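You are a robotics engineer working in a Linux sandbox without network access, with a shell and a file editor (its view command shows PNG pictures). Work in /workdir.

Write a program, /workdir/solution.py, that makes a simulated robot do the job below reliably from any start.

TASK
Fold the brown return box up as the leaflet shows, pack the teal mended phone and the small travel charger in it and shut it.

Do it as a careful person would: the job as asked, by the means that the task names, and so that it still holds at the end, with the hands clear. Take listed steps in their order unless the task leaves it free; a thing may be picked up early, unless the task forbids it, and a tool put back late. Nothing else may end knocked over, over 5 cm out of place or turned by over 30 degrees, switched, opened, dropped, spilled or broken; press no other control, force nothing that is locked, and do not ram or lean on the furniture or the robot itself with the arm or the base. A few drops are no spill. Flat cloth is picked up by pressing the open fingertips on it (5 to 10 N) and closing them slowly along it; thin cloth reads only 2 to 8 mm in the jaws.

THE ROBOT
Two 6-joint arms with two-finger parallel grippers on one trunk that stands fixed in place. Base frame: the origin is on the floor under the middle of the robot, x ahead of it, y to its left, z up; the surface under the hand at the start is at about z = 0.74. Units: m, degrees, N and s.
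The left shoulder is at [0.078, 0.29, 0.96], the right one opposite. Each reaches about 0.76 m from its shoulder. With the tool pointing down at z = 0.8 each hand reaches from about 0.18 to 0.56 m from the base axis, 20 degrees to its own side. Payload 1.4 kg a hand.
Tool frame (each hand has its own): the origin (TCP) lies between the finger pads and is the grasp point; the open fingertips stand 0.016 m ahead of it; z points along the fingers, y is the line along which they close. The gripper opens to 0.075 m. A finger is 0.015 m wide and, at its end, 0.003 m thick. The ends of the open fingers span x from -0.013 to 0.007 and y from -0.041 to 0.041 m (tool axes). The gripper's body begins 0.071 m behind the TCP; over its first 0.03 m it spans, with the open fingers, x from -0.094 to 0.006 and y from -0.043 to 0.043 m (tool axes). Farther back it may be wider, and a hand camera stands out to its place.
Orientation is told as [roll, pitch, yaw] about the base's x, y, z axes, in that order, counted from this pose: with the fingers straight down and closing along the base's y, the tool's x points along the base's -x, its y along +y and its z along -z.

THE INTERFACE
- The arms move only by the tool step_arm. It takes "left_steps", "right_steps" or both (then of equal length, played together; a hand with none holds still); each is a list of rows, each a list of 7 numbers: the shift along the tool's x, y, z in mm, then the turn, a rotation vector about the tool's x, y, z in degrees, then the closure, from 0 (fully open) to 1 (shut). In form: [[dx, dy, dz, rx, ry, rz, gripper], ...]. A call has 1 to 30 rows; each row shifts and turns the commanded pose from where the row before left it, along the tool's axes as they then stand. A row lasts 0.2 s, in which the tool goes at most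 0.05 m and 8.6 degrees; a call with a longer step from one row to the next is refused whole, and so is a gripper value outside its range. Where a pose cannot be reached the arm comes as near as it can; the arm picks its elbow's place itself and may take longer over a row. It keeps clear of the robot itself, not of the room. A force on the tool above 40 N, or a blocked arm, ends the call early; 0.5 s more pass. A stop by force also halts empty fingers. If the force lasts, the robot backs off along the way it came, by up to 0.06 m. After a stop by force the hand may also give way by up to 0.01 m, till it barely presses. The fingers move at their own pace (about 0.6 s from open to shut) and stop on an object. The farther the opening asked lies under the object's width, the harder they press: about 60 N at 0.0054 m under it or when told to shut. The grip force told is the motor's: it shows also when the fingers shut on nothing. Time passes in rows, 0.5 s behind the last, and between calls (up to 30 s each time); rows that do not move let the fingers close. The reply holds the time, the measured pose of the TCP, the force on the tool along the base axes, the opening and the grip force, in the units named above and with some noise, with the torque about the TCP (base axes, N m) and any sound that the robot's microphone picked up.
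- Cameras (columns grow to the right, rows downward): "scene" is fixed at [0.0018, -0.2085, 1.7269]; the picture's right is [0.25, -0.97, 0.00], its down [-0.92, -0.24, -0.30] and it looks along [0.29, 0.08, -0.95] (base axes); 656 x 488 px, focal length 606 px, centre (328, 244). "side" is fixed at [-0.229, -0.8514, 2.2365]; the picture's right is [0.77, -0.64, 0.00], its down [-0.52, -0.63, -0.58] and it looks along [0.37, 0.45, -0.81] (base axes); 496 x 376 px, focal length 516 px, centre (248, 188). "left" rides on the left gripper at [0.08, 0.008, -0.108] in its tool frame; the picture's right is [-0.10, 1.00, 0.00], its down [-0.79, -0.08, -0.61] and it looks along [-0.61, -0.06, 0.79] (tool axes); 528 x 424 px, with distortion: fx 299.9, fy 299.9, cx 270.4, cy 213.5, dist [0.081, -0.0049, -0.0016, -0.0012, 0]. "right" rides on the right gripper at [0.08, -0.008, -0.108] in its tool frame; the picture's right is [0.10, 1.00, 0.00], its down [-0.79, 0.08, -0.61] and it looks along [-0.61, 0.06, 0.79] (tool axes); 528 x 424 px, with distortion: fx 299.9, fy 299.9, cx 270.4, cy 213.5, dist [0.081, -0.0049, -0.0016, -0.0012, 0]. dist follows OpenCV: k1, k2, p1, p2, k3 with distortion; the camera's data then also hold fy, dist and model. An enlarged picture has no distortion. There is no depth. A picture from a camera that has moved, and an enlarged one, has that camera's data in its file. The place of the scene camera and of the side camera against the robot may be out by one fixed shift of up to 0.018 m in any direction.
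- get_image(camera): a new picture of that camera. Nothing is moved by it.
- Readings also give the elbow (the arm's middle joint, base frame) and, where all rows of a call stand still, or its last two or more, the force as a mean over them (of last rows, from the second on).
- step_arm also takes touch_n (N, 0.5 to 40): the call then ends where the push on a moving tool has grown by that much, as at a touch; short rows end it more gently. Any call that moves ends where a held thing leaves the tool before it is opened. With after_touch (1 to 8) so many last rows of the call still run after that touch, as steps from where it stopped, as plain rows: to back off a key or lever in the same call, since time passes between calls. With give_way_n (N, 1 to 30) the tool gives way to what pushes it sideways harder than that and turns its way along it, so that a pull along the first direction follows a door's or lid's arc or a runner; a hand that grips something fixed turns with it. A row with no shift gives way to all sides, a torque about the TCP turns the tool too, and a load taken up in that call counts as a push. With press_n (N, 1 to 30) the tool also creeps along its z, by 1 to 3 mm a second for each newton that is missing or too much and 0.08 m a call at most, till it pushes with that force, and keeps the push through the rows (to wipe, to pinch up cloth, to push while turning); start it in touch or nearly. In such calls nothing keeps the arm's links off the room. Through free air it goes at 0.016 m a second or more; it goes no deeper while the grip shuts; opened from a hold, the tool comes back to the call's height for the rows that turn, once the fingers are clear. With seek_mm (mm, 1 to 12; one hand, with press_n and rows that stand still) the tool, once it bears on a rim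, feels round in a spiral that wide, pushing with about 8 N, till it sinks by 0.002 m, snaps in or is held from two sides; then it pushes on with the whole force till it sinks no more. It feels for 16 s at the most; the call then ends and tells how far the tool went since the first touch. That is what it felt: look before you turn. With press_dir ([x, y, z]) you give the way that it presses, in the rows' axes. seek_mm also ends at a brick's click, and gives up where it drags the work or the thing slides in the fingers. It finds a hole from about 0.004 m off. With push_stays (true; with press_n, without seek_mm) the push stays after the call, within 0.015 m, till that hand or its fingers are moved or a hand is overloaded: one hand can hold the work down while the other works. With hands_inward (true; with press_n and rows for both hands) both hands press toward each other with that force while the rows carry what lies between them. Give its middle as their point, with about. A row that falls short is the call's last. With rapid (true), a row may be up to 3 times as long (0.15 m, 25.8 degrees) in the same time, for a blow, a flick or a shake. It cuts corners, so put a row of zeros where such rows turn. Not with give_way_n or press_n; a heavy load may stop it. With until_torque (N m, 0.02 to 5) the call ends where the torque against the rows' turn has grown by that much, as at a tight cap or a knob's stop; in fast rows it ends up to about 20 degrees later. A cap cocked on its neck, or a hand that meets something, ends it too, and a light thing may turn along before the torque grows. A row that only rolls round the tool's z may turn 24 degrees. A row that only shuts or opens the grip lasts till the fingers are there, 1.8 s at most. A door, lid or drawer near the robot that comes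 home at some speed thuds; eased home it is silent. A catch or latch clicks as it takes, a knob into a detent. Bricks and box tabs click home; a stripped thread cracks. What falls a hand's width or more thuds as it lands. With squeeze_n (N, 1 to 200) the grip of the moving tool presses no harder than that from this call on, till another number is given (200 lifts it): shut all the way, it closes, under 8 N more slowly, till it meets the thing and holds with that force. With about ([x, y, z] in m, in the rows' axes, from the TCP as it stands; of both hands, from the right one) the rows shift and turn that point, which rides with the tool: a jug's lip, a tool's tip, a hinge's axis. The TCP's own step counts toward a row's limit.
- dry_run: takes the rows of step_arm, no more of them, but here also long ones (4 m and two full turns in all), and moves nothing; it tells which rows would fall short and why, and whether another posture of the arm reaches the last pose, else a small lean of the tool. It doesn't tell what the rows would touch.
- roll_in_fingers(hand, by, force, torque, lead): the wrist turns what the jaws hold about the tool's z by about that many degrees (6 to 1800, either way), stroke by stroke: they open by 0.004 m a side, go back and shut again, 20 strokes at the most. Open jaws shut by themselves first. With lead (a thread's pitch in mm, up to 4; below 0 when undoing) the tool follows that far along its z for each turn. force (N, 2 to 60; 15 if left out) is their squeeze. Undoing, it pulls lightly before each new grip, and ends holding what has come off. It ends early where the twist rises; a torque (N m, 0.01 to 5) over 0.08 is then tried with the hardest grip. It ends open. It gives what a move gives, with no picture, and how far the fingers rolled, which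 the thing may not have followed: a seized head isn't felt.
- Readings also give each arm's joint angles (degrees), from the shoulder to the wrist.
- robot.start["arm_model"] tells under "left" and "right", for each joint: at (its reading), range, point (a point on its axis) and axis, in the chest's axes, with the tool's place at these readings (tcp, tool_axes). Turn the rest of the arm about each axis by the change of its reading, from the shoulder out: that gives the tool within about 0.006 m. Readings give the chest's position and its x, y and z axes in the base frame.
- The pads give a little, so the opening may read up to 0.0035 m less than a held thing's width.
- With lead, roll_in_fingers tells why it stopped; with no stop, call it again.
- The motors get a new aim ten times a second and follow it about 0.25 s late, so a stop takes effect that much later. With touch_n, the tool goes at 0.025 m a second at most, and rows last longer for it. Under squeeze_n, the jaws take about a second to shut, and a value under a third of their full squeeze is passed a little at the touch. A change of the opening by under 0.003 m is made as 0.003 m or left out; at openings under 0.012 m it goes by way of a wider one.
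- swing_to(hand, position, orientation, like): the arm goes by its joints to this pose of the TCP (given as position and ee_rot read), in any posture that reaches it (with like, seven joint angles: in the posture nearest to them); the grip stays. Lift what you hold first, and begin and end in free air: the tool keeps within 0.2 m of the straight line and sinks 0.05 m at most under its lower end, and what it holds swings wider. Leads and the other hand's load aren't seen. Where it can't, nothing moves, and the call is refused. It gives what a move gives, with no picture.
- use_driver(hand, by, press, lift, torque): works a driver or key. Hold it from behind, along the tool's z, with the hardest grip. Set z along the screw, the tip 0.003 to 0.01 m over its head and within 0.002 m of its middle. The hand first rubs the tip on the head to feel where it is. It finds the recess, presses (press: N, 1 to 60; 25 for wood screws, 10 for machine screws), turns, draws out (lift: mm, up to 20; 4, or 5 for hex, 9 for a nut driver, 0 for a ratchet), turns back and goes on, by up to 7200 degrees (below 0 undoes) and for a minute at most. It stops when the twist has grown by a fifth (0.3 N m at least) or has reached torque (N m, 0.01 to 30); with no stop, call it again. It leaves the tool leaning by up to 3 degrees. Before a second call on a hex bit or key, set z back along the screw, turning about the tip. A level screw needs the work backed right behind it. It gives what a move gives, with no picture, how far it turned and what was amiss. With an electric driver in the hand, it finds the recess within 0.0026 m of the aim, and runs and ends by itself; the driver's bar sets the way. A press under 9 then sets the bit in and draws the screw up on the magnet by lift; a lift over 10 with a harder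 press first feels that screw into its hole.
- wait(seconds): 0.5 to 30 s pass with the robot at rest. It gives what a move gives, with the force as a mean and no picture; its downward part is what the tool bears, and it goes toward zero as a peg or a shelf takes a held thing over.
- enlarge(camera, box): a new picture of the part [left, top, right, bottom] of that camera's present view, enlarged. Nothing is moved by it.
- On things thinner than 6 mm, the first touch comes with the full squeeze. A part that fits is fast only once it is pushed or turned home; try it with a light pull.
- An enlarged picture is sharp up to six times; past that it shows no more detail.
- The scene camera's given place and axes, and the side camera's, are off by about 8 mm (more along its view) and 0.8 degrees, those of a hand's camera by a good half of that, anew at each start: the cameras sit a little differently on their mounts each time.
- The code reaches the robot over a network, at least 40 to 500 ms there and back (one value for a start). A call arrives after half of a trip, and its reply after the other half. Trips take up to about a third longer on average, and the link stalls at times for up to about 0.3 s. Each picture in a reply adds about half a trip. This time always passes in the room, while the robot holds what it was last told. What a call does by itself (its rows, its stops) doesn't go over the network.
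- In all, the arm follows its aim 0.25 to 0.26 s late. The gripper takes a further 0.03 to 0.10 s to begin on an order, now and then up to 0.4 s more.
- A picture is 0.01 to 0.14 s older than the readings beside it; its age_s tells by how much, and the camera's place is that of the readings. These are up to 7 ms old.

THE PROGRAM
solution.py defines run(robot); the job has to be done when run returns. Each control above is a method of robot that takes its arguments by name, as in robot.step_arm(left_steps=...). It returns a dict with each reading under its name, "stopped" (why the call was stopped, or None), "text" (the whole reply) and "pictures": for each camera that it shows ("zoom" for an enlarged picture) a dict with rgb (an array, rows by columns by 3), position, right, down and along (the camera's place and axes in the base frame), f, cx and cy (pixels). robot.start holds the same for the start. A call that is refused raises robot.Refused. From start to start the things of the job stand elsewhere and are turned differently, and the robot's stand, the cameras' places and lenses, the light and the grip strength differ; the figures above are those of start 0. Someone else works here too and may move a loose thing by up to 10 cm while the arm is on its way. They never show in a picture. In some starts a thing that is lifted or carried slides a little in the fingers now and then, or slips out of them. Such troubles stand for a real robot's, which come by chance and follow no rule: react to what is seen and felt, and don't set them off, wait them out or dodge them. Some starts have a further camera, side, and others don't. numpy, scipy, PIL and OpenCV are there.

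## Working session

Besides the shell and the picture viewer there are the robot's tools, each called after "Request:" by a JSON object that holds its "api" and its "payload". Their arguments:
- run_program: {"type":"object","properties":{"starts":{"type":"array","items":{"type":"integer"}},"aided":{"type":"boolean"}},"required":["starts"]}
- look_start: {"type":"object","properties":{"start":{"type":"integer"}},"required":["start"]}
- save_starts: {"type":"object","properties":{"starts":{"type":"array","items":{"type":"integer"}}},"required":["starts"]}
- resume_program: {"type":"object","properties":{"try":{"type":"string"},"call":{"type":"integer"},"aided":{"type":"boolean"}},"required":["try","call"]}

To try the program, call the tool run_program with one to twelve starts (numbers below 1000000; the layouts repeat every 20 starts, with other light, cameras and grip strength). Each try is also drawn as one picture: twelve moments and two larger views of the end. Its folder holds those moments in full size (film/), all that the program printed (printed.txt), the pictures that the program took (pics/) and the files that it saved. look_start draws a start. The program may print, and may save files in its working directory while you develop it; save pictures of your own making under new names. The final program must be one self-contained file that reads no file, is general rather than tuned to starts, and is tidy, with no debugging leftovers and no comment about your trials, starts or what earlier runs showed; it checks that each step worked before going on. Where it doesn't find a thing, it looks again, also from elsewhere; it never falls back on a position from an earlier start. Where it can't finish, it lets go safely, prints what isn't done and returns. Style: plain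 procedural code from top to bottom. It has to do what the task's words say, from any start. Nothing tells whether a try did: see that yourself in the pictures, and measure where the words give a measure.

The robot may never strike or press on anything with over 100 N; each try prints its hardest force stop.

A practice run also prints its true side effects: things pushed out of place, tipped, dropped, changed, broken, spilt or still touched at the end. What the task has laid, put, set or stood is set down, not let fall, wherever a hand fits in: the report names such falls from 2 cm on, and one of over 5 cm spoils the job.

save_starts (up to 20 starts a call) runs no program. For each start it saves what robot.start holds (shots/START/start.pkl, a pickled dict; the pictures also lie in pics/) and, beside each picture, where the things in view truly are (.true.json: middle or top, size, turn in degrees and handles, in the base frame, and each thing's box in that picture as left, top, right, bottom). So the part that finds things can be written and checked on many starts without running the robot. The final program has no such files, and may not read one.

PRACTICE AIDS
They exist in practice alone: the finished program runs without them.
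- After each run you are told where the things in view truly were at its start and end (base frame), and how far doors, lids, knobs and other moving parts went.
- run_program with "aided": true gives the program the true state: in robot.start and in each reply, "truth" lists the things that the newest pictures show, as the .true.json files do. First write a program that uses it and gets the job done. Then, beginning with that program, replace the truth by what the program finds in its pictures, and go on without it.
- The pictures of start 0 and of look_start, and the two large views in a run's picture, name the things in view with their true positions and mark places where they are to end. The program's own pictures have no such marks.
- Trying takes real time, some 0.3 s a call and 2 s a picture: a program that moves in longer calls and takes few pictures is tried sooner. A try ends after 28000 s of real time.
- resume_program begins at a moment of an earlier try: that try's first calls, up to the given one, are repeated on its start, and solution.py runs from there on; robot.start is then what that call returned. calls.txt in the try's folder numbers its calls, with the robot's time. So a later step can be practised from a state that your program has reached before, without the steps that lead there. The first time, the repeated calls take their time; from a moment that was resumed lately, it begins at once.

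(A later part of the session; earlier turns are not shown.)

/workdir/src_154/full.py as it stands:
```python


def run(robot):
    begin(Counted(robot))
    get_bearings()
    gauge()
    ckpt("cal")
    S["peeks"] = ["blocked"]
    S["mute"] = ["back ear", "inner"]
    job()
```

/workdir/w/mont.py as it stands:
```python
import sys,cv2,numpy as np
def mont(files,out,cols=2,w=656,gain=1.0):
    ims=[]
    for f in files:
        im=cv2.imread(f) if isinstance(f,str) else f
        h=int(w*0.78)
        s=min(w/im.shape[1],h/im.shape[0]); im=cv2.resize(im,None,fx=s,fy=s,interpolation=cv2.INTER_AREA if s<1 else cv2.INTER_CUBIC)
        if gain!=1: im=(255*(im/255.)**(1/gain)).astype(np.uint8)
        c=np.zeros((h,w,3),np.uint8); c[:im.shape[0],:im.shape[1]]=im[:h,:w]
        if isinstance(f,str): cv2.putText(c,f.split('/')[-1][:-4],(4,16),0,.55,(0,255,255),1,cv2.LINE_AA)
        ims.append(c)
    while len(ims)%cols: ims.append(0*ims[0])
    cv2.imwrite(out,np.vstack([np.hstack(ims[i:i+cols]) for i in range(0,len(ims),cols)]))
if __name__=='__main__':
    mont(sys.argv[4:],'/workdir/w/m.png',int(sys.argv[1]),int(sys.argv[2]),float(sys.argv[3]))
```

```bash
cd /workdir; cat src/g_lid.py src/i_run.py src/c_box.py src/full.py
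```

```text
def tray_lifted(angle):
    """The move that turns the tray up about the back crease."""
    return crease("back") @ frame(ry(angle * DEG)) @ inv(crease("back"))


def take_front(height, lift=0):
    """Take the finished front wall between the right hand's fingers, in a way that lets them lift it by this angle."""
    holds = (S["box"] @ frame(leaning(180, aside, 180), (along, -0.0581, height)) for along in (0, 0.03, -0.03) for aside in (15, 25, 35, 0))
    hold, _ = best_of("right", ([hold, tray_lifted(lift) @ hold] for hold in holds), 10)
    come_to("right", hold, closure(0.026))
    set_grip("right", 1.0, rows=5, squeeze_n=30)
    return hold


def release_front():
    ease_off("right", [tip("right")] * 2)
    set_grip("right", closure(0.022), squeeze_n=200)
    withdraw("right")


def raise_back():
    """Break the back crease by lifting the tray while the back wall is pinned, then swing that wall upright with the lid on it."""
    hold = take_front(0.02, 12)
    H = crease("back")
    out = heading(H[:3, 0])
    expect({"back": 38}, ("back", "lid"))
    pin("left", spot(22, 75, 1.4), leans_of("left", out, (50, 45)), 22)
    lifts = [tray_lifted(angle) @ hold for angle in np.linspace(0, 25, 12)]
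    track("right", lifts, [[(UP * min(i, 2), None)] for i in range(len(lifts))], most=4)
    peek("broken", "left", "right")
    ease_off("right", lifts[::-1])
    unpin("left")
    follow("right", lifts[:1] * 3, [[(-UP * 4, None)]] * 3)
    peek("unpinned", "left", "right")
    angles, radii = np.r_[np.arange(2, 105, 3), 104], np.r_[np.linspace(0.172, 0.14, 20), [0.14] * 16]
    start, *poses = best_of("left", ([touching(R, carry(H, (0.205, 0, 0.001)), -UP)] + arc(H, R, angles, radii)[0]
                                     for R in leans_of("left", out, (52, 45))))
    come_to("left", start, 1.0)
    go("left", poses[0], pace=0.008)
    follow("left", poses[1:], rest=2)
    peek("back up", "left", "right")
    follow("left", poses[:11:-1])
    go("left", drawn_back(tip("left"), 0.06))
    release_front()
    withdraw("left")


def crease_flat(name, folder, along, turns, peak):
    """Rock the box onto its lid, so that a wing or the flap comes down on one hand's fingertips, and fold that flat."""
    pinner, sense = other(folder), -SIDES[folder]
    H = crease(name, angles={**S["angles"], "back": 0, "lid": 0})
    along *= np.sign(H[:3, 1] @ S["box"][:3, 1])
    out = heading(H[:3, 0])

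    def plan(R):
        under = touching(R, carry(H, (0.011, along, -CARD / 2)), -UP)
        return [shifted(drawn_back(under, 0.03), H[:3, 0] * 0.01), under] + panel_way(H, R, 0.0315, peak, 22, along)[0]

    start, under, *_ = best_of(folder, (plan(leaning(out + off, 50, out + off + sense * camera)) for off in turns for camera in (95, 80, 65)), 3)
    come_to(folder, start, 1.0, 0.14, 0.004)
    go(folder, under, pace=0.012, within=0.0015)

    def rocking(R):
        panels = [crease("back") @ frame(ry(-angle * DEG)) for angle in np.linspace(S["angles"]["back"] + 14, 0, 16)]
        return [touching(R, carry(P, (0.102 if name == "flap" else 0.114, 0, CARD / 2)), -P[:3, 2]) for P in panels]

    rock = best_of(pinner, map(rocking, leans_of(pinner, out + 180, (31, 36))), 3)
    come_to(pinner, rock[0], 1.0, 0.14)
    forces = np.r_[np.zeros(len(rock) - 3), np.linspace(1, 20, 8)]
    try:
        follow(pinner, rock + rock[-1:] * 5, [[(-UP * f + H[:3, 0] * min(f, 2), None)] for f in forces], rest=2)
        peek("rocked", folder, pinner)
        slid = H[:3, 0] * 0.002 if name == "flap" else -H[:3, 0] * 0.001 - UP * 0.003
        expect({}, ("back", "lid"), (name,))
        fold_panel(folder, name, shifted(H, slid), under[:3, :3], 0.0315, peak, along)
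        unpin(pinner)
        follow(pinner, rock[-5::-1])
        for hand in (pinner, folder):
            withdraw(hand)
    finally:
        clear_hands()
        rock_back()


def rock_back():
    """The box may stay on its lid: nudge the tray's front down. A box that lies level is not touched."""
    hinge = S["box"] @ frame(p=(0, 0.0616, 0))
    way = [carry(hinge @ frame(rx(-tilt * DEG)), (0, -0.126, 0.016)) for tilt in np.linspace(58, 24, 9)]
    way += [way[-1] - S["box"][:3, 1] * out for out in (0.008, 0.016, 0.024, 0.032)]
    hand = "right" if S["box"][1, 3] < 0.05 or abs(yaw_of(S["box"])) < 45 * DEG else "left"
    home = heading(ARM_FOOT[hand] - way[-1])
    poses = best_of(hand, ([frame(leaning(home, tilt, home), point) for point in way] for tilt in (0, 10, 20, 30)))
    come_to(hand, poses[0], 1.0, 0.16, 0.004)
    peek("rock1", hand)
    follow(hand, poses[1:], rest=1)
    peek("rock2", hand)
    withdraw(hand)


def on_corner(back, lid, lean, width, depth):
    """The left hand's pose astride the lid's front corner, with its rear fingertip this far down the lid's outer face."""
    P = placed("lid", angles={"back": back, "lid": lid})
    rear = heading(S["box"][:3, 1])
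    R = leaning(rear, lean, rear + 90) @ ry(-np.interp(lean, (-30, 50), (22, 10)) * DEG)
    return frame(R, carry(P, (0.01, 0.215 - depth, -CARD / 2 - 0.0005)) - R[:, 1] * np.sign(R[:, 1] @ S["box"][:3, 1]) * width / 2)


def lid_way(keys, counts):
    """Each key holds the back wall's and the lid's crease angles, the hand's lean, its opening and depth (mm), and its push."""
    rows = np.vstack([keys[:1]] + [np.linspace(a, b, n + 1)[1:] for a, b, n in zip(keys, keys[1:], counts)])
    return ([on_corner(*row[:3], *row[3:5] / 1000) for row in rows], [[(in_section(row[5:]), None)] for row in rows],
            [closure(row[3] / 1000) for row in rows])


def lid_station():
    return station(-6 - yaw_of(S["edge"]) / DEG, 0.35, 0.05, np.clip(S["edge"][1, 3] - 0.11, 0.07, 0.215))


def shut_lid():
    """Swing the lid over with the left hand astride its corner; the front finger bends the flap in behind the front wall."""
    take_front(0.026)
    poses, pushes, grips = lid_way([(30, 3, 52, 50, 14, 0, 0), (42, 5, 52, 50, 14, 0, 0), (70, 8, 52, 46, 14, -1.3, 0.5),
                                    (86, 10, 50, 40, 18, -2, -1), (89, 17, 42, 35, 22, -1.5, -3)], (3, 7, 5, 4))
    come_to("left", drawn_back(poses[0], 0.03), closure(0.05), 0.16)
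    expect({"back": 88, "lid": 92, "flap": 86}, ("back", "lid"))
    track("left", poses, pushes, grips=grips, most=3)
    release_front()
    poses, pushes, grips = lid_way([(89, 17, 42, 35, 22, -1.5, -3), (89, 40, 0, 35, 22, -1, -2.5), (89, 58, -19, 22, 22, 0, -2.5),
                                    (88, 80, -38, 22, 22, 0.5, -2.5), (88, 84, -25, 32, 22, 0, -3), (88, 87, -5, 32, 22, 0, -5),
                                    (90, 90, 10, 32, 22, -1, -8), (90, 90, 10, 32, 22, -1, -14)], (9, 6, 6, 3, 3, 3, 3))
    track("left", poses[1:], pushes[1:], grips=grips[1:], most=3)
    T = tip("left")
    ease_off("left", [shifted(T, UP * z) for z in (0.001, 0.001, 0.002, 0.003)])
    go("left", shifted(T, UP * 0.03), pace=0.006)
    peek("let go", "left")
    withdraw("left")


# ---------------------------------------------------------------- the job

def bent(name, least):
    return lambda: S["angles"][name] >= least


def inner_side():
    """The side that lies on the board while the blank lies along its left edge."""
    return "right" if yaw_of(S["box"]) < 0 else "left"


def is_by_edge(goal):
    off = inv(goal) @ S["box"]
    return abs(off[0, 3]) < 0.017 and abs(off[1, 3]) < 0.03 and abs(yaw_of(off)) < 10 * DEG


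def lay_by_edge():
    goal = side_station(inner_side())
    move = slide_box if max(S["angles"][side + " side"] for side in SIDES) > 45 else drag_by_slot
    until("lay the blank by the board's edge", lambda: is_by_edge(goal), lambda: move(goal), 5)


def first_side():
    if S["angles"][inner_side() + " side"] < 20:
        lay_by_edge()
    raise_inner_side(inner_side())


def second_side():
    side = other(inner_side())
    if S["angles"][side + " side"] < 20 and carry(inv(S["edge"]), crease(side + " side")[:3, 3])[1] < -0.015:
        lay_by_edge()
    raise_outer_side(side)


def front_station():
    return station(0, 0.385, 0.05, max(0.072, S["edge"][1, 3] - 0.17))


def ears():
    bring_box(front_station(), 0.02, 8)
    fold_ears()


def front():
    bring_box(front_station(), 0.015, 5)
    fold_front()


def back():
    bring_box(station(0, 0.345, 0.045, max(0.175, S["edge"][1, 3] - 0.14)), 0.015, 6)
    raise_back()


def flap():
    bring_box(station(0, 0.345, 0.045, max(0.18, S["edge"][1, 3] - 0.14)), 0.02, 10)
    crease_flat("flap", "left", 0, (0, -12, -24), 120)


def wing(side):
    bring_box(station(90 - yaw_of(S["edge"]) / DEG, 0.48, 0.195, np.clip(S["edge"][1, 3] - 0.14, 0.13, 0.17)), 0.014, 5)
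    crease_flat(side + " wing", other(side), 0.006, (0, -4 * SIDES[side]), 168)


def packing(name):
    bring_box(lid_station(), 0.02, 8)
    pack(name)
    S[name] = locate(name)


def lid():
    bring_box(lid_station(), 0.02, 8)
    shut_lid()


STEPS = [
    ("first", lambda: S["angles"][inner_side() + " side"] > 60, first_side),
    ("second", lambda: min(S["angles"]["left side"], S["angles"]["right side"]) > 60, second_side),
    ("ears", lambda: not open_ears(), ears),
    ("front", bent("front", 84), front),
    ("back", bent("back", 25), back),
    ("flap", bent("flap", 42), flap),
    ("left wing", bent("left wing", 78), lambda: wing("left")),
    ("right wing", bent("right wing", 78), lambda: wing("right")),
    ("phone", lambda: is_packed("phone"), lambda: packing("phone")),
    ("charger", lambda: is_packed("charger"), lambda: packing("charger")),
    ("lid", bent("lid", 80), lid)]


def job(first=None, last=None, tries=3):
    names = [s[0] for s in STEPS]
    try:
        for what, done, step in STEPS[names.index(first) if first else 0:names.index(last) + 1 if last else None]:
            S["trace"] = S.get("traces", {}).get(what)
            until(what, done, step, tries if what != "front" else 1)
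            ckpt(what.replace(" ", "_"))
    except Unfinished as trouble:
        print("NOT DONE:", trouble)


# ---------------------------------------------------------------- the folding box

# Each panel's parent, the middle of its crease (mm) and the way in which it lies from there.
CREASES = {"front": ("base", (0, -61.6), (0, -1)), "top": ("front", (0, -100.7), (0, -1)), "inner": ("top", (0, -107.7), (0, -1)),
           "back": ("base", (0, 61.6), (0, 1)), "lid": ("back", (0, 100.5), (0, 1)), "flap": ("lid", (0, 213.6), (0, 1))}
SIDES = {"left": -1, "right": 1}
for side, s in SIDES.items():
    CREASES[side + " side"] = ("base", (s * 81.5, 0), (s, 0))
    CREASES[side + " front ear"] = (side + " side", (s * 101.9, -58.1), (0, -1))
    CREASES[side + " back ear"] = (side + " side", (s * 101.9, 58.1), (0, 1))
    CREASES[side + " wing"] = ("lid", (s * 77, 160), (s, 0))


def other(side):
    return "left" if side == "right" else "right"


def flat_crease(name):
    _, middle, way = CREASES[name]
    return frame(rz(np.arctan2(way[1], way[0])), (middle[0] / 1000, middle[1] / 1000, 0))


def placed(name, box=None, angles=None):
    """The move that takes a panel from the flat blank's axes to where it is in the room."""
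    box, angles = S["box"] if box is None else box, S["angles"] if angles is None else angles
    if name == "base":
        return box
    return crease(name, box, angles) @ frame(ry(-angles[name] * DEG)) @ inv(flat_crease(name))


def crease(name, box=None, angles=None):
    """A crease's frame: x where its panel would lie unfolded, y along it, z toward the inside of the box."""
    return placed(CREASES[name][0], box, angles) @ flat_crease(name)


def spot(u, v, z=0.0):
    return carry(S["box"], np.array([u, v, z]) / 1000)


def heading(v):
    return np.arctan2(v[1], v[0]) / DEG


def run(robot):
    begin(Counted(robot))
    get_bearings()
    gauge()
    ckpt("cal")
    S["peeks"] = ["blocked", "snag", "rocked", "let go"]
    S["mute"] = ["back ear", "inner"]
    S["tofile"] = True
    S["traces"] = {"left wing": "polar", "right wing": "polar", "lid": "left"}
    S["watch"] = ["back", "lid", "wing"]
    job()
```

```bash
cd /workdir; cat src/dev.py src/c_fit.py
```

```text
# ---------------------------------------------------------------- development only
import pickle, time, os
np.set_printoptions(suppress=True, precision=1, linewidth=200)


class Counted:
    def __init__(self, robot, n=0):
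        self.robot, self.n, self.start, self.Refused, self.last = robot, n, robot.start, robot.Refused, robot.start

    def __getattr__(self, name):
        def call(**kw):
            self.n += 1
            self.last = getattr(self.robot, name)(**kw)
            if S.get("forces") and name == "step_arm":
                h = S["forces"]
                print(self.n, np.array(self.last[h + "_wrist_force"]), np.array(self.last[h + "_torque"]) * 100, np.array(self.last[h + "_position"]) * 1000)
            for l in self.last["text"].splitlines():
                if "heard" in l: print(">>", self.n, l[7:30], end=" ")
            return self.last
        return call


def ckpt(name):
    pickle.dump(({k: v for k, v in S.items() if k != "robot"}, S["robot"].n), open(f"ck_{name}.pkl", "wb"))
    open("ck.txt", "a").write(f"{name} {S['robot'].n}\n")


def restore(robot, path):
    state, n = pickle.load(open(path, "rb"))
    S.clear(); S.update(state); S["robot"] = Counted(robot, n)
    if "near" not in S: S["near"] = 0.25


def auto(robot):
    import glob
    for d in sorted(glob.glob("/workdir/runs/*_start*"), reverse=True)[:400]:
        if not os.path.exists(d + "/ck.txt") or not os.path.exists(d + "/calls.txt"): continue
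        times = {l.split()[0]: float(l.split()[1]) for l in open(d + "/calls.txt") if l[0].isdigit()}
        for name, n in [l.split() for l in open(d + "/ck.txt")][::-1]:
            if abs(times.get(n, -9) - robot.start["time_s"]) < 0.2:
                state, m = pickle.load(open(f"{d}/ck_{name}.pkl", "rb"))
                if m == int(n) and all(norm(np.subtract(state["reply"][h + "_position"], robot.start[h + "_position"])) < 0.008 for h in HANDS):
                    restore(robot, f"{d}/ck_{name}.pkl")
                    return name
    raise RuntimeError("no checkpoint")


def truth():
    return {t["name"].replace("brown return box", "").strip() or "box": t for t in S["robot"].last.get("truth", [])}


def tell(label="", *hands):
    t = truth()
    s = label
    for k, v in t.items():
        pass
    for h in hands:
        s += f" {h[0]}{np.int32(np.round(inbox_(tip(h)[:3, 3])))} w{S[h]['width'] * 1000:.0f} F{np.int32(np.round(S['reply'][h + '_wrist_force']))}"
    if "box" in t: s += " " + box_off(t)
    s += " | " + ", ".join(f"{abbr(short(k))} {v['now']:.0f}" for k, v in sorted(t.items()) if "now" in v and abs(v["now"]) > 2.9 and not any(w in k for w in S.get("mute", ["back ear"])))
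    snd = {k: v for k, v in S["reply"].items() if "sound" in k or "hear" in k}
    print(s, snd or "")


def keep(name, picture):
    pickle.dump((picture, truth(), {k: S[k] for k in ("box", "angles", "gauge") if k in S}), open(f"p_{name}.pkl", "wb"))
    cv2.imwrite(f"p_{name}.png", picture["rgb"][..., ::-1])


def snap(name, r=0.15, c=None):
    c = S["box"][:3, 3] if c is None else c
    keep(name, look_closely(c + corners((-r * 700, r * 700), (-r * 700, r * 700), (0, 40))))


def short(k):
    return {"front wall": "front", "wall top": "top", "inner wall": "inner", "back wall": "back", "lid flap": "flap"}.get(k, k.replace("lid wing", "wing"))


def cheat(name="seen"):
    """Follow the box by the truth (aided runs only)."""
    p = look_closely(spot(0, 30) + corners((-190, 190), (-190, 190), (0, 40)))
    t = truth()
    if "box" in t:
        T = lying(*t["box"]["centre"][:2], t["box"]["yaw"] * DEG)
        if "gauge" not in S: S["gauge"] = S["box"] @ inv(T)
        S["box"] = S["gauge"] @ T
    for k, v in t.items():
        if "now" in v: S["angles"][short(k)] = v["now"]
    if name:
        keep(f"{S['robot'].n:04d}_" + name.replace(" ", "_"), p); tell(f"{S['robot'].n} {name}:")


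def peek(label, *hands):
    if not any(w in label for w in S.get("peeks", [])): return
    p = look(hands[0])
    t = truth()
    keep(f"{S['robot'].n}_" + label.replace(" ", "_"), p)
    tell(label, *hands)




def inbox_(p):
    return carry(inv(S["box"]), p) * 1000


def trace(hand, T):
    p = look(S["trace"] if S["trace"] in HANDS else hand)
    keep(f"{S['robot'].n}_tr", p)
    t = truth()
    print(f"w{S[hand]['width'] * 1000:.0f}", inbox_(tip(hand)[:3, 3]), inbox_(tip(hand)[:3, 3]) - inbox_(T[:3, 3]), "F", inbox_(np.array(S["reply"][hand + "_wrist_force"]) / 1000 + S["box"][:3, 3]),
          box_off(t), ", ".join(f"{short(k).replace('left ', 'L').replace('right ', 'R')} {v['now']:.0f}" for k, v in t.items() if "now" in v and abs(v["now"]) > 2.9 and any(w in k for w in S.get("watch", [""]))))


def model_force(hand):
    q = S[hand]["q"]; T = true_tip(hand, q)
    J = np.array([np.r_[(true_tip(hand, q + e * 1e-5) - T)[:3, 3], rotvec(true_tip(hand, q + e * 1e-5)[:3, :3] @ T[:3, :3].T)] for e in np.eye(6)]) / 1e-5
    return inbox_(np.linalg.solve(J, STIFFNESS * (S[hand]["aim"] - q))[:3] / 1000 + S["box"][:3, 3])


def extra():
    return [l for l in S["reply"]["text"].splitlines() if not l.startswith(("left", "right", "chest", "time"))]


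def abbr(k):
    return k.replace("left ", "L").replace("right ", "R").replace(" ear", "E").replace("front", "fr").replace("back", "bk")


def report(pictures, state, match, seen):
    t = truth()
    n = S["robot"].n
    line = f"{n} {str(S.get('what'))[:6]}" + f" m{match * 100:.0f}/{seen * 100:.0f}" * int(match < 0.96 or seen < 0.75) + f" {state['x']:.0f},{state['y']:.0f},{state['yaw']:.0f}"
    if "box" in t and "gauge" in S:
        T = S["gauge"] @ lying(*t["box"]["centre"][:2], t["box"]["yaw"] * DEG)
        e = np.array([state['x'] - T[0, 3] * 1000, state['y'] - T[1, 3] * 1000, wrap(state['yaw'] * DEG - yaw_of(T)) / DEG])
        if np.abs(e).max() > 1.6: line += f" ERR {e}"
        if t["box"]["tilt"]: line += f" TILT {t['box']['tilt']}"
    now = {short(k): v["now"] for k, v in t.items() if "now" in v}
    old = S.get("before", state)
    for k in CREASES:
        off = k in now and abs(now[k] - state[k]) > (7 if k not in S["caught"] else 12)
        if off or abs(state[k] - old[k]) > 6 and k not in S["caught"]:
            line += f" {abbr(k)} {state[k]:.0f}" + (f"({now[k]:.0f}{'!' * off})" if k in now else "")
    print(line)
    for i, p in enumerate(pictures):
        name = f"{n:04d}_{i}_" + re.sub(r"\W", "_", str(S.get("what")))[:12]
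        p = {k: v for k, v in p.items() if k not in ("card", "flutes", "unsure")}
        pickle.dump((p, t, dict({k: S[k] for k in ("box", "angles", "gauge", "touched", "caught", "before") if k in S}, state=state)), open(f"p_{name}.pkl", "wb"))
        cv2.imwrite(f"p_{name}.png", p["rgb"][..., ::-1])


def gauge():
    look_at_blank()
    t = truth()
    if "box" in t: S["gauge"] = S["box"] @ inv(lying(*t["box"]["centre"][:2], t["box"]["yaw"] * DEG))


def box_off(t):
    if "box" not in t or "gauge" not in S: return ""
    D = inv(S["box"]) @ S["gauge"] @ lying(*t["box"]["centre"][:2], t["box"]["yaw"] * DEG)
    return f"box{D[0, 3] * 1000:+.0f}{D[1, 3] * 1000:+.0f}{yaw_of(D) / DEG:+.0f}t{t['box']['tilt']}"


def polar(hand, H, label):
    if not S.get("trace"):
        return print(label, end=" ")
    keep(f"{S['robot'].n}_tr", look(hand))
    t = {short(k): v for k, v in truth().items()}
    name = S["touched"][-1][0]
    q = S[hand]["q"]; T = true_tip(hand, q)
    J = np.array([np.r_[(true_tip(hand, q + e * 1e-5) - T)[:3, 3], rotvec(true_tip(hand, q + e * 1e-5)[:3, :3] @ T[:3, :3].T)] for e in np.eye(6)]) / 1e-5
    rest = (S[hand]["aim"] - q - S[hand]["load"]) / friction(hand, q)
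    if name in t:
        a = t[name]["now"] * DEG
        c = carry(inv(H), carry(S["gauge"], t[name]["centre"])) * 1000
        half = 19.7 if "side" in name else 15.8
        p = carry(inv(H), tip(hand)[:3, 3]) * 1000
        root = c - half * np.array([np.cos(a), 0, np.sin(a)])
        label += f" true {a / DEG:.0f} r{(p - root) @ (np.cos(a), 0, np.sin(a)):.0f} n{(p - root) @ (-np.sin(a), 0, np.cos(a)):.0f} root {root[0]:.0f},{root[2]:.0f}"
    print(label)


def where():
    import traceback
    return "/".join(f"{f.name[:9]}:{f.lineno}" if i == 0 else f.name[:9] for i, f in enumerate(
        [f for f in traceback.extract_stack()[::-1] if f.name not in ("where", "log", "send", "follow", "go", "settle", "<lambda>", "travel", "come_to")][:2]))


def log(aims, was):
    with open("log.pkl", "ab") as f:
        for h in aims:
            pickle.dump((S["robot"].n, h, where(), np.array(aims[h]), was[h], S[h]["q"], S[h]["load"], S[h].get("goal"), S[h]["fix"], S["reply"][h + "_wrist_force"]), f)


def to_file(f):
    import contextlib
    def g(*a):
        if not S.get("tofile") or a[0] == "blocked": return f(*a)
        with open("trace.txt", "a") as out, contextlib.redirect_stdout(out):
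            if f.__name__ != "peek": print(S["robot"].n, end=" ")
            return f(*a)
    return g


peek, polar, trace = to_file(peek), to_file(polar), to_file(trace)


# ---------------------------------------------------------------- seeing the box as it is folded

def mirrored(half):
    return half + [(-u, v) for u, v in half[::-1]]


PANELS = {"base": mirrored([(81.5, -61.6), (81.5, 61.6)]), "front": mirrored([(83.3, -100.7), (83.3, -61.6)]),
          "top": mirrored([(79, -107.7), (79, -100.7)]), "inner": mirrored([(60.5, -148.3), (75.8, -145.3), (78.7, -107.7)]),
          "back": mirrored([(82, 61.6), (82, 100.5)]), "lid": mirrored([(78.3, 100.5), (78.3, 213.6)]),
          "flap": mirrored([(72.3, 213.6), (60.5, 245.3)])}
for side, s in SIDES.items():
    for part, shape in {"side": [(81.5, -59), (121, -59), (121, 59), (81.5, 59)],
                        "front ear": [(84.8, -109.3), (109.3, -109.3), (119, -89.5), (119, -58.1), (84.8, -58.1)],
                        "back ear": [(85, 58.1), (119, 58.1), (119, 85), (109, 105), (85, 105)],
                        "wing": [(77, 107), (88.3, 111.3), (99, 123), (108.4, 141), (108.4, 195.5), (77, 208.5)]}.items():
        PANELS[f"{side} {part}"] = [(s * u, v) for u, v in shape[::s]]
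CORNERS = np.array([shape + shape[-1:] * (6 - len(shape)) for shape in PANELS.values()]) / 1000
SLABS = np.concatenate([np.pad(CORNERS, ((0, 0), (0, 0), (0, 1)), constant_values=z) for z in (-CARD / 2, CARD / 2)], 1)
OUTWARD = (np.roll(CORNERS, -1, 1) - CORNERS)[..., ::-1] * (1, -1)
HINGES = {name: (flat_crease(name), inv(flat_crease(name))) for name in CREASES}


def ribbon_samples():
    """Points on the cut edges that show the card's flutes, with their normals and their panels' numbers."""
    samples = [(i, point, normal) for i, name in enumerate(PANELS) if " " in name
               for point, normal in zip(*edge_samples(np.array(PANELS[name]) / 1000, 0.003, 0.015)) if normal[0] * np.sign(point[0]) > 0.8]
    owners, points, normals = map(np.array, zip(*samples))
    return owners, np.c_[points, 0 * owners], np.c_[normals, 0 * owners]


RIBBON_PANELS, RIBBON_POINTS, RIBBON_NORMALS = ribbon_samples()


def panel_moves(state):
    moves = {"base": lying(state["x"] / 1000, state["y"] / 1000, state["yaw"] * DEG)}
    for name, (parent, _, _) in CREASES.items():
        moves[name] = moves[parent] @ HINGES[name][0] @ frame(ry(-state[name] * DEG)) @ HINGES[name][1]
    return np.array([moves[name] for name in PANELS])


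def slab_corners(moves):
    return SLABS @ moves[:, :3, :3].transpose(0, 2, 1) + moves[:, None, :3, 3]


def silhouette(picture, moves):
    mask = np.zeros(picture["rgb"].shape[:2], np.uint8)
    for spots in np.int32(np.clip(project(picture, slab_corners(moves)), -4000, 4000) * 16):
        cv2.fillConvexPoly(mask, cv2.convexHull(spots), 1, shift=4)
    return mask


def ribbons(picture, moves):
    """Where the cut edges fall in the picture, and how squarely each shows; 0 where a panel hides it."""
    R, eye = moves[:, :3, :3], picture["pose"][:3, 3]
    X = np.einsum("nij,nj->ni", R[RIBBON_PANELS], RIBBON_POINTS) + moves[RIBBON_PANELS, :3, 3]
    facing = np.einsum("nij,nj->ni", R[RIBBON_PANELS], RIBBON_NORMALS) @ unit(eye - X[0])
    start, end = (X - moves[:, None, :3, 3]) @ R, (eye - moves[:, None, :3, 3]) @ R
    share = start[..., 2:] / (start[..., 2:] - end[..., 2:])
    hits = (start + share * (end - start))[..., :2]
    inside = (hits @ OUTWARD.transpose(0, 2, 1) <= (CORNERS * OUTWARD).sum(2)[:, None]).all(2)
    covered = (inside & (share[..., 0] > 1e-4) & (share[..., 0] < 1)).any(0)
    return project(picture, X), np.clip(1.6 * facing - 0.4, 0, 1) * ~covered


def read_card(picture):
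    """Add to a picture its grain (mm per pixel), and how much each pixel looks like card and like a cut edge."""
    grain = 1000 * norm(picture["pose"][:3, 3] - S["box"][:3, 3]) / picture["f"]
    warm = warmth(picture)
    grey = np.percentile(warm[~picture["hidden"]], 25)
    brown = np.percentile(warm[~picture["hidden"]], 97)
    card = np.clip((warm - (grey + 0.6 * (brown - grey))) / (0.15 * (brown - grey)), -1, 1)
    body = np.zeros(card.shape, np.uint8)
    for shape in BODY if "hand" not in picture else ():
        cv2.fillConvexPoly(body, cv2.convexHull(np.int32(np.clip(project(picture, shape), -9000, 9000))), 1)
    card = np.where((body > 0) & (card < 0), 0.3 * card, card) * ~picture["hidden"]
    light = cv2.GaussianBlur(np.log(picture["rgb"][..., 0].astype(np.float32) + 8), (0, 0), 0.55 / grain)
    slope_x, slope_y = (cv2.Sobel(light, -1, *order, scale=1 / (8 * grain)) for order in ((1, 0), (0, 1)))
    a, b, c = (cv2.GaussianBlur(part, (0, 0), 1.3 / grain) for part in (slope_x ** 2, slope_x * slope_y, slope_y ** 2))
    flutes = np.sqrt(np.maximum((a + c) / 2 - np.hypot((a - c) / 2, b), 0))
    flutes *= cv2.dilate(np.uint8(card > 0), np.ones((int(6 / grain) | 1,) * 2, np.uint8))
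    flutes = np.minimum(flutes / max(np.percentile(flutes[flutes > 0], 98.5), 0.04), 1.3)
    picture.update(grain=grain, card=np.float32(card), flutes=np.float32(flutes), unsure=picture["hidden"] | (body > 0))
    return picture


def agreement(pictures, state):
    """How well the box in this state explains the pictures, in square millimetres."""
    moves, total = panel_moves(state), 0.0
    for picture in pictures:
        mask = silhouette(picture, moves)
        spots, facing = ribbons(picture, moves)
        total += cv2.mean(picture["card"], mask)[0] * cv2.countNonZero(mask) * picture["grain"] ** 2
        total += 24 * facing @ np.nan_to_num(sample(picture["flutes"], spots[None])[0] - 0.25)
    return total


def shift_roughly(picture, state, turns):
    """The best place for the box's silhouette anywhere in the picture, turned by one of these angles."""
    step = max(1, round(3 / picture["grain"]))
    card = cv2.blur(picture["card"], (step, step))[::step, ::step]
    size = [2 * n for n in card.shape]
    spectrum, best = np.fft.rfft2(card, size), (-np.inf,)
    for turn in turns:
        mask = silhouette(picture, panel_moves({**state, "yaw": state["yaw"] + turn}))[::step, ::step]
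        scores = np.fft.irfft2(spectrum * np.fft.rfft2(mask, size).conj(), size)
        best = max(best, (scores.max(), turn, np.unravel_index(scores.argmax(), size)))
    shift = step * ((np.array(best[2]) + card.shape) % size - card.shape)[::-1]
    middle = np.array([state["x"], state["y"], 1000 * BOARD_Z + 15]) / 1000
    slopes = project(picture, middle + np.eye(3)[:2] / 1000) - project(picture, middle)
    dx, dy = np.linalg.solve(slopes.T, shift)
    return {**state, "x": state["x"] + dx, "y": state["y"] + dy, "yaw": state["yaw"] + best[1]}


def fit_state(pictures, state, groups):
    """Search each group of creases through all their angles, and polish the pose and all angles in smaller and smaller steps."""
    expected = dict(state)
    searched = {name for group in groups for name in group}
    free = [name for name in CREASES if name in searched or state[name] > 15 and name not in S["caught"]]

    def merit(state):
        return agreement(pictures, state) - sum(min(abs(state[name] - expected[name]), 20) * (1.5 if name in searched else 3) for name in free)

    def polish(state, steps):
        best = merit(state)
        for step in steps:
            for name in ["x", "y", "yaw"] + free:
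                for sense in (1, -1):
                    while True:
                        trial = {**state, name: state[name] + sense * step * {"x": 1, "y": 1, "yaw": 0.5}.get(name, 2)}
                        score = merit(trial)
                        if score <= best or name in CREASES and not 0 <= trial[name] < 125:
                            break
                        state, best = trial, score
        return state

    state = polish(state, (2, 1))
    for group in groups:
        grid = itertools.product(range(0, 116, 3 * len(group) + len(group) // 3 * 5), repeat=len(group))
        state = max([state] + [{**state, **dict(zip(group, angles))} for angles in grid], key=merit)
    return polish(state, (2, 1, 1, 0.5, 0.5, 0.25))


def outline_match(picture, state):
    """The share of the box's outline that has card just inside and none just outside, and the share that is in view."""
    mask = silhouette(picture, panel_moves(state))
    inside, outside = (cv2.distanceTransform(m, cv2.DIST_L2, 3) * picture["grain"] for m in (mask, 1 - mask))
    rim, ring = (inside > 3) & (inside < 5.5), (outside > 3) & (outside < 5.5)
    seen = ~picture["unsure"]
    wrong = (rim & seen & (picture["card"] < 0)).sum() + (ring & seen & (picture["card"] > 0)).sum()
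    return 1 - 2 * wrong / (((rim | ring) & seen).sum() + 1), ((rim | ring) & seen).sum() / ((rim | ring).sum() + 1)


def box_state():
    return {**S["angles"], "x": S["box"][0, 3] * 1000, "y": S["box"][1, 3] * 1000, "yaw": yaw_of(S["box"]) / DEG}
```

```bash
cd /workdir; for s in 22 23 28 34 25; do echo "== $s"; grep -n "snag" runs/158_start$s/trace.txt | cut -c1-260; done; ls runs/158_start23 | grep snag
```

```text
== 22
1:snag0 l[ 56 -53  37] w0 F[ 0 -1 22] r[-30 -55   4] w9 F[2 3 1] box-1+5+0t0 | fr 90, LfrE 90, Lside 88, RfrE 90, Rside 88, top 81 
2:snag1 l[58  1 73] w0 F[ 2 -8 -3] r[-24  -1  27] w9 F[ 2 11  2] box+3+64+2t11 | fr 90, LfrE 90, Lside 88, RfrE 90, Rside 88, top 82 
== 23
1:snag0 l[ 55 -54  37] w0 F[-2  0 24] r[-30 -55   2] w9 F[-1  0 -3] box-2+4+1t0 | fr 90, LfrE 90, Lside 88, RfrE 90, Rside 88, top 80 
2:snag1 l[58 -1 73] w0 F[ 0 -8 -3] r[-23  -6  26] w9 F[0 9 1] box-1+58+5t9 | fr 90, LfrE 90, Lside 88, RfrE 90, Rside 88, top 80 
== 28
1:snag0 l[ 56 -46  37] w0 F[-2  0 19] r[-29 -49   5] w9 F[-3 -2  0] box+1+11+0t0 | fr 90, LfrE 90, Lside 88, RfrE 90, Rside 88, top 81 
2:snag1 l[58 11 65] w0 F[ 1 -8 -6] r[-21   3  17] w10 F[-1  8  3] box+3+69+6t10 | fr 90, LfrE 90, Lside 88, RfrE 90, Rside 88, top 82 
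== 34
1:snag0 l[ 57 -40  28] w0 F[-3  0 17] r[-33 -51   7] w9 F[-1  0  2] box-6+8-1t3 | fr 90, LfrE 90, Lside 88, RfrE 90, Rside 88, top 74 
2:snag1 l[57 35 67] w0 F[ 0  0 -1] r[-30 -48   7] w9 F[0 1 1] box-2+10-1t2 | fr 90, LfrE 90, Lside 88, RfrE 90, Rside 88, top 74 
3:snag0 l[ 54 -46  34] w0 F[-1 -2 26] r[-31 -48   2] w9 F[0 0 0] box-3+12-0t0 | fr 90, LfrE 90, Lside 88, RfrE 90, Rside 88, top 80 
4:snag1 l[58  8 74] w0 F[ 2 -7 -3] r[-24   5  27] w9 F[-1  7  1] box+1+69+3t10 | fr 90, LfrE 90, Lside 88, RfrE 90, Rside 88, top 81 
== 25
1:snag0 l[ 55 -53  32] w0 F[-1 -2 24] r[-31 -52   3] w9 F[-1 -1 -2] box-4+7+1t0 | fr 90, LfrE 90, Lside 88, RfrE 90, Rside 88, top 80 
2:snag1 l[56 26 69] w0 F[ 0  1 -1] r[-34 -48   5] w9 F[ 0  0 -1] box-8+10+2t1 | fr 90, LfrE 90, Lside 88, RfrE 90, Rside 88, top 80 
p_392_snag0.pkl
p_392_snag0.png
p_396_snag1.pkl
p_396_snag1.png
p_snag0.pkl
p_snag0.png
p_snag1.pkl
p_snag1.png
p_snag_r.pkl
p_snag_r.png
```

```bash
cd /workdir; d=runs/158_start23; python3 w/mont.py 3 600 1 $d/p_snag0.png $d/p_392_snag0.png $d/p_snag1.png $d/p_396_snag1.png $d/p_snag_r.png
```

```text
(no output)
```

View /workdir/w/m.png

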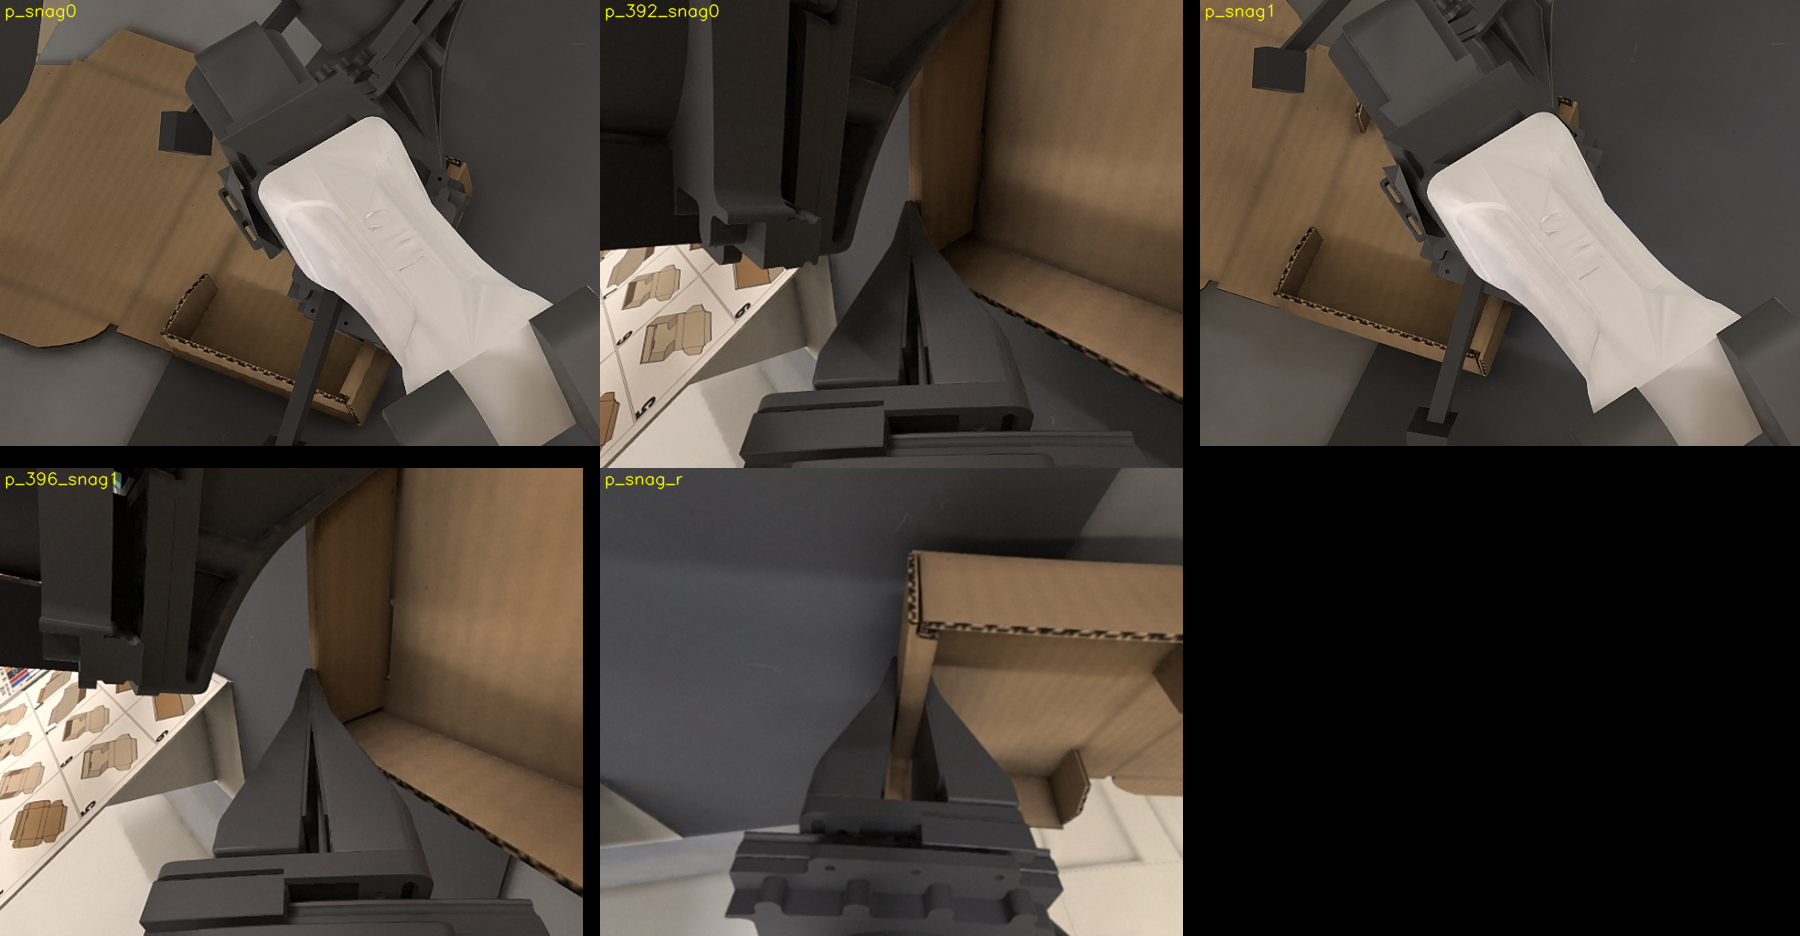

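```bash
cd /workdir; python3 - <<'E'
import cv2,glob,numpy as np
ims=[]
for s in (22,23,28,34,25):
    fs=sorted(glob.glob(f'runs/158_start{s}/p_[0-9]*_snag*.png'))
    for f in fs:
        im=cv2.imread(f)[110:260,215:335]
        im=cv2.resize(im,None,fx=2.6,fy=2.6,interpolation=cv2.INTER_CUBIC)
        im=np.uint8(255*(im/255.)**0.6)
        cv2.putText(im,f[14:],(2,14),0,0.45,(0,255,255),1)
        ims.append(im)
while len(ims)%6: ims.append(0*ims[0])
cv2.imwrite('w/m.png',np.vstack([np.hstack(ims[i:i+6]) for i in range(0,len(ims),6)]))
E
```

```text
(no output)
```

View /workdir/w/m.png

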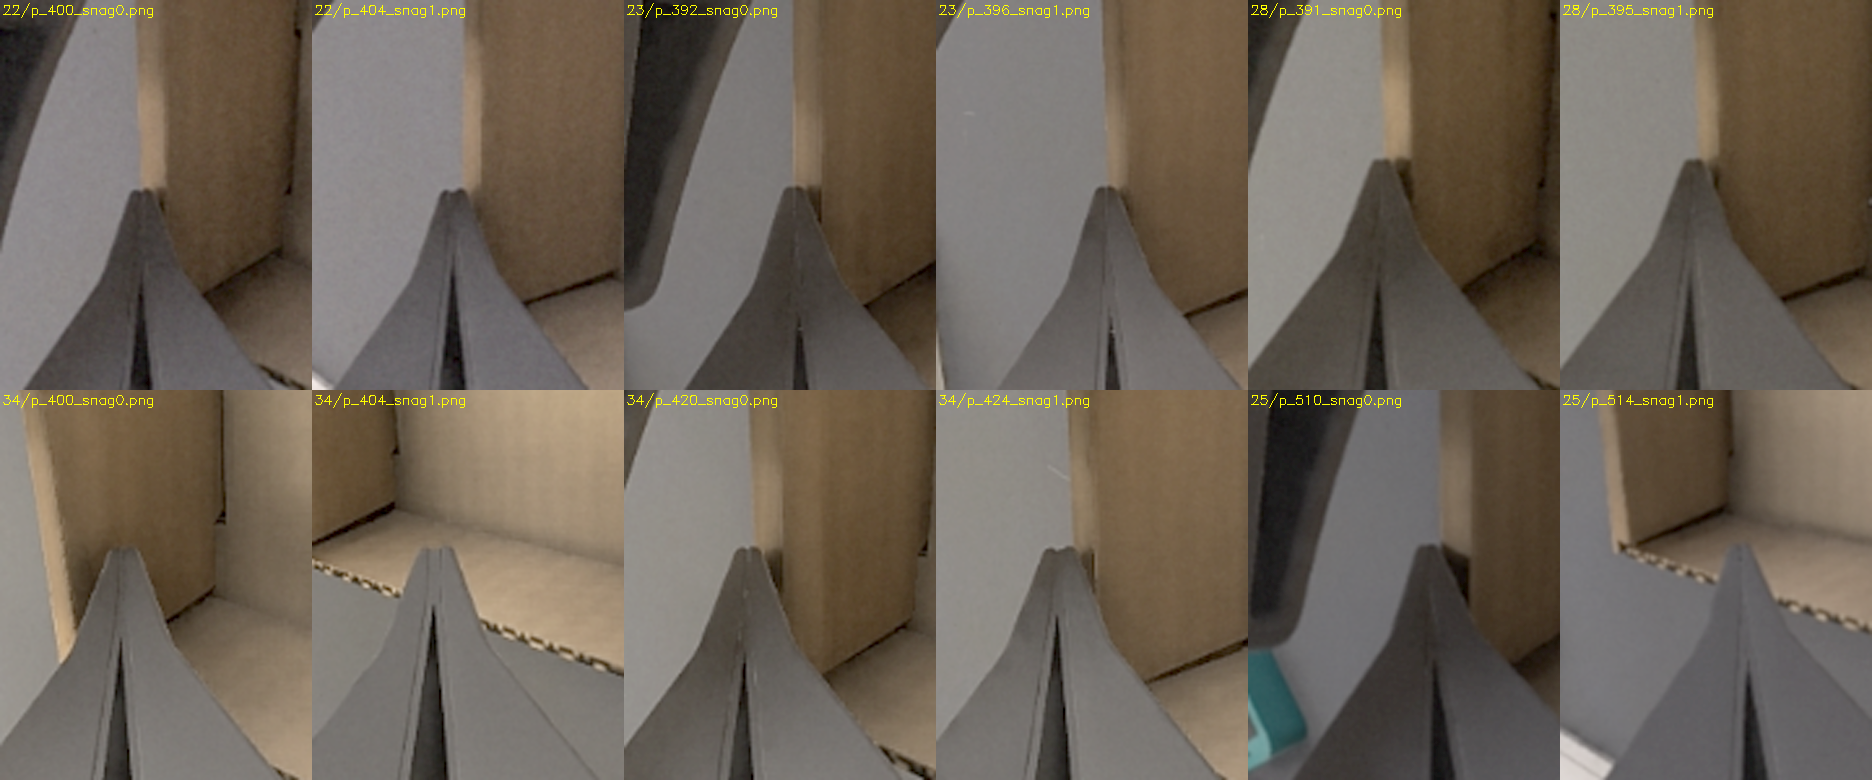

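```bash
cd /workdir; for s in 27 31 30; do echo "== $s"; cut -c1-330 runs/158_start$s/printed.txt | tail -n +2 | head -30; done
```

```text
== 27
59 lay th 487,241,92
f 1.4 r 0 f 4.9 c -5 127 first 488,247,94 Lside 41
r 0 f 2.8 c -1 166 first 488,249,95 Lside 74
f 2.1 r 58 f 4.2 c 0 230 second 490,247,92 ERR [-1.3 -3.6 -0.4] Rside 77(82)
lag 5 254 move t 424,176,2 ERR [-2.2 -0.7 -0.3]
367 ears 426,180,2 LfrE 83(84) LbkE 93(94) RfrE 78 RbkE 93(94)
aside 22.5 f 3.9 f 3.9 SHORT press_tab:1604/finish_fr ['left row 6 (row 6:  meet the other arm;  0.008 m and 1.0)']
SHORT press_tab:1608/finish_fr ['left row 1 (row 1:  meet the other arm;  0.02 m and 6.0)']
Could not front this time: a hand could not get to its place
SHORT clear_han:1178/until ['right row 1 (row 1:  meet the other arm;  0.01 m and 0.0)']
SHORT clear_han:1178/until ['right row 1 (row 1:  meet the other arm;  0.033 m and 2.0)']
SHORT clear_han:1178/until ['left row 1 (row 1: joint 4 at its end (1 is at the shoulder);  0.008 m and 3.0)']
SHORT withdraw:1057/clear_han ['right row 5 (row 5:  meet the other arm;  0.003 m and 0.0)']
461 front 428,183,1 fr 87 top 2(79!) inner 0(100!) Lside 88(88) Rside 87
lag 3 481 move t 427,136,-0
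>> 513 click, click 525 back 426,134,-0 bk 46(41)
Could not flap this time: the left hand cannot reach its work
526 flap 426,134,-0
Could not flap this time: the left hand cannot reach its work
527 flap 426,134,-0
Could not flap this time: the left hand cannot reach its work
528 flap 426,134,-0
NOT DONE: could not flap
== 31
59 lay th 377,228,-97
f 1.4 r 28 f 2.8 c -3 118 first 379,232,-97 Rside 76(74)
f 2.1 r 58 f 2.8 c -1 179 second 381,228,-98 Lside 77(78)
lag 4 203 move t 379,173,-3
311 ears 380,174,-4 LfrE 83(85) LbkE 91(91) RfrE 79 RbkE 92(92)
aside 15 f 3.2 f 3.2 SHORT ease_off:359/press_tab ['right row 2 (row 2:  meet the other arm;  0.005 m and 1.0)']
SHORT ease_off:359/press_tab ['right row 3 (row 3:  meet the other arm;  0.017 m and 2.0)']
Could not front this time: a hand could not get to its place
>> 416 click, click SHORT clear_han:1178/until ['right row 1 (row 1:  meet the other arm;  0.027 m and 1.0)']
SHORT clear_han:1178/until ['right row 1 (row 1:  meet the other arm;  0.033 m and 2.0)']
SHORT withdraw:1057/clear_han ['right row 6 (row 6:  meet the other arm;  0.014 m and 1.0)']
429 front 379,184,-4 fr 88 top 0(80!) inner 84(99!) Lside 88(88) Rside 88(88)
lag 4 449 move t 357,132,-3
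493 back 356,131,-3 top 0(76!)
538 back 356,131,-4
580 back 356,129,-4 bk 7(25!) lid 42(24!)
NOT DONE: could not back
== 30
f 2.1 r 14 f 2.1 c -4 97 first 379,297,-90 Rside 72(74)
f 2.1 r 58 f 0.7 c -1 153 second 383,290,-89 Lside 70(70)
lag 5 176 move t 386,166,-1 ERR [-1.9  0.2 -0.9]
285 ears 388,168,-0 LfrE 81(83) LbkE 96(96) RfrE 80 RbkE 91(92)
aside 15 blocked r[ -29 -161   19] w0 F[-1  0  7] box-1+0+1t6 | LfrE 83, RfrE 81, Rside 89 
off raise_fro:1541/fold_fron [ 1.   8.6 13.8] [ 27.4  39.9 132.8 -39.1 -36.4  49.6] [-0.4  2.4  1.   1.9  5.  -1.1] [ 0.1  0.5  0.5  1.2  2.8 -0.6] 0.016
Could not front this time: something is in the way of the right hand
324 front 388,168,0 TILT 3
NOT DONE: could not front
```

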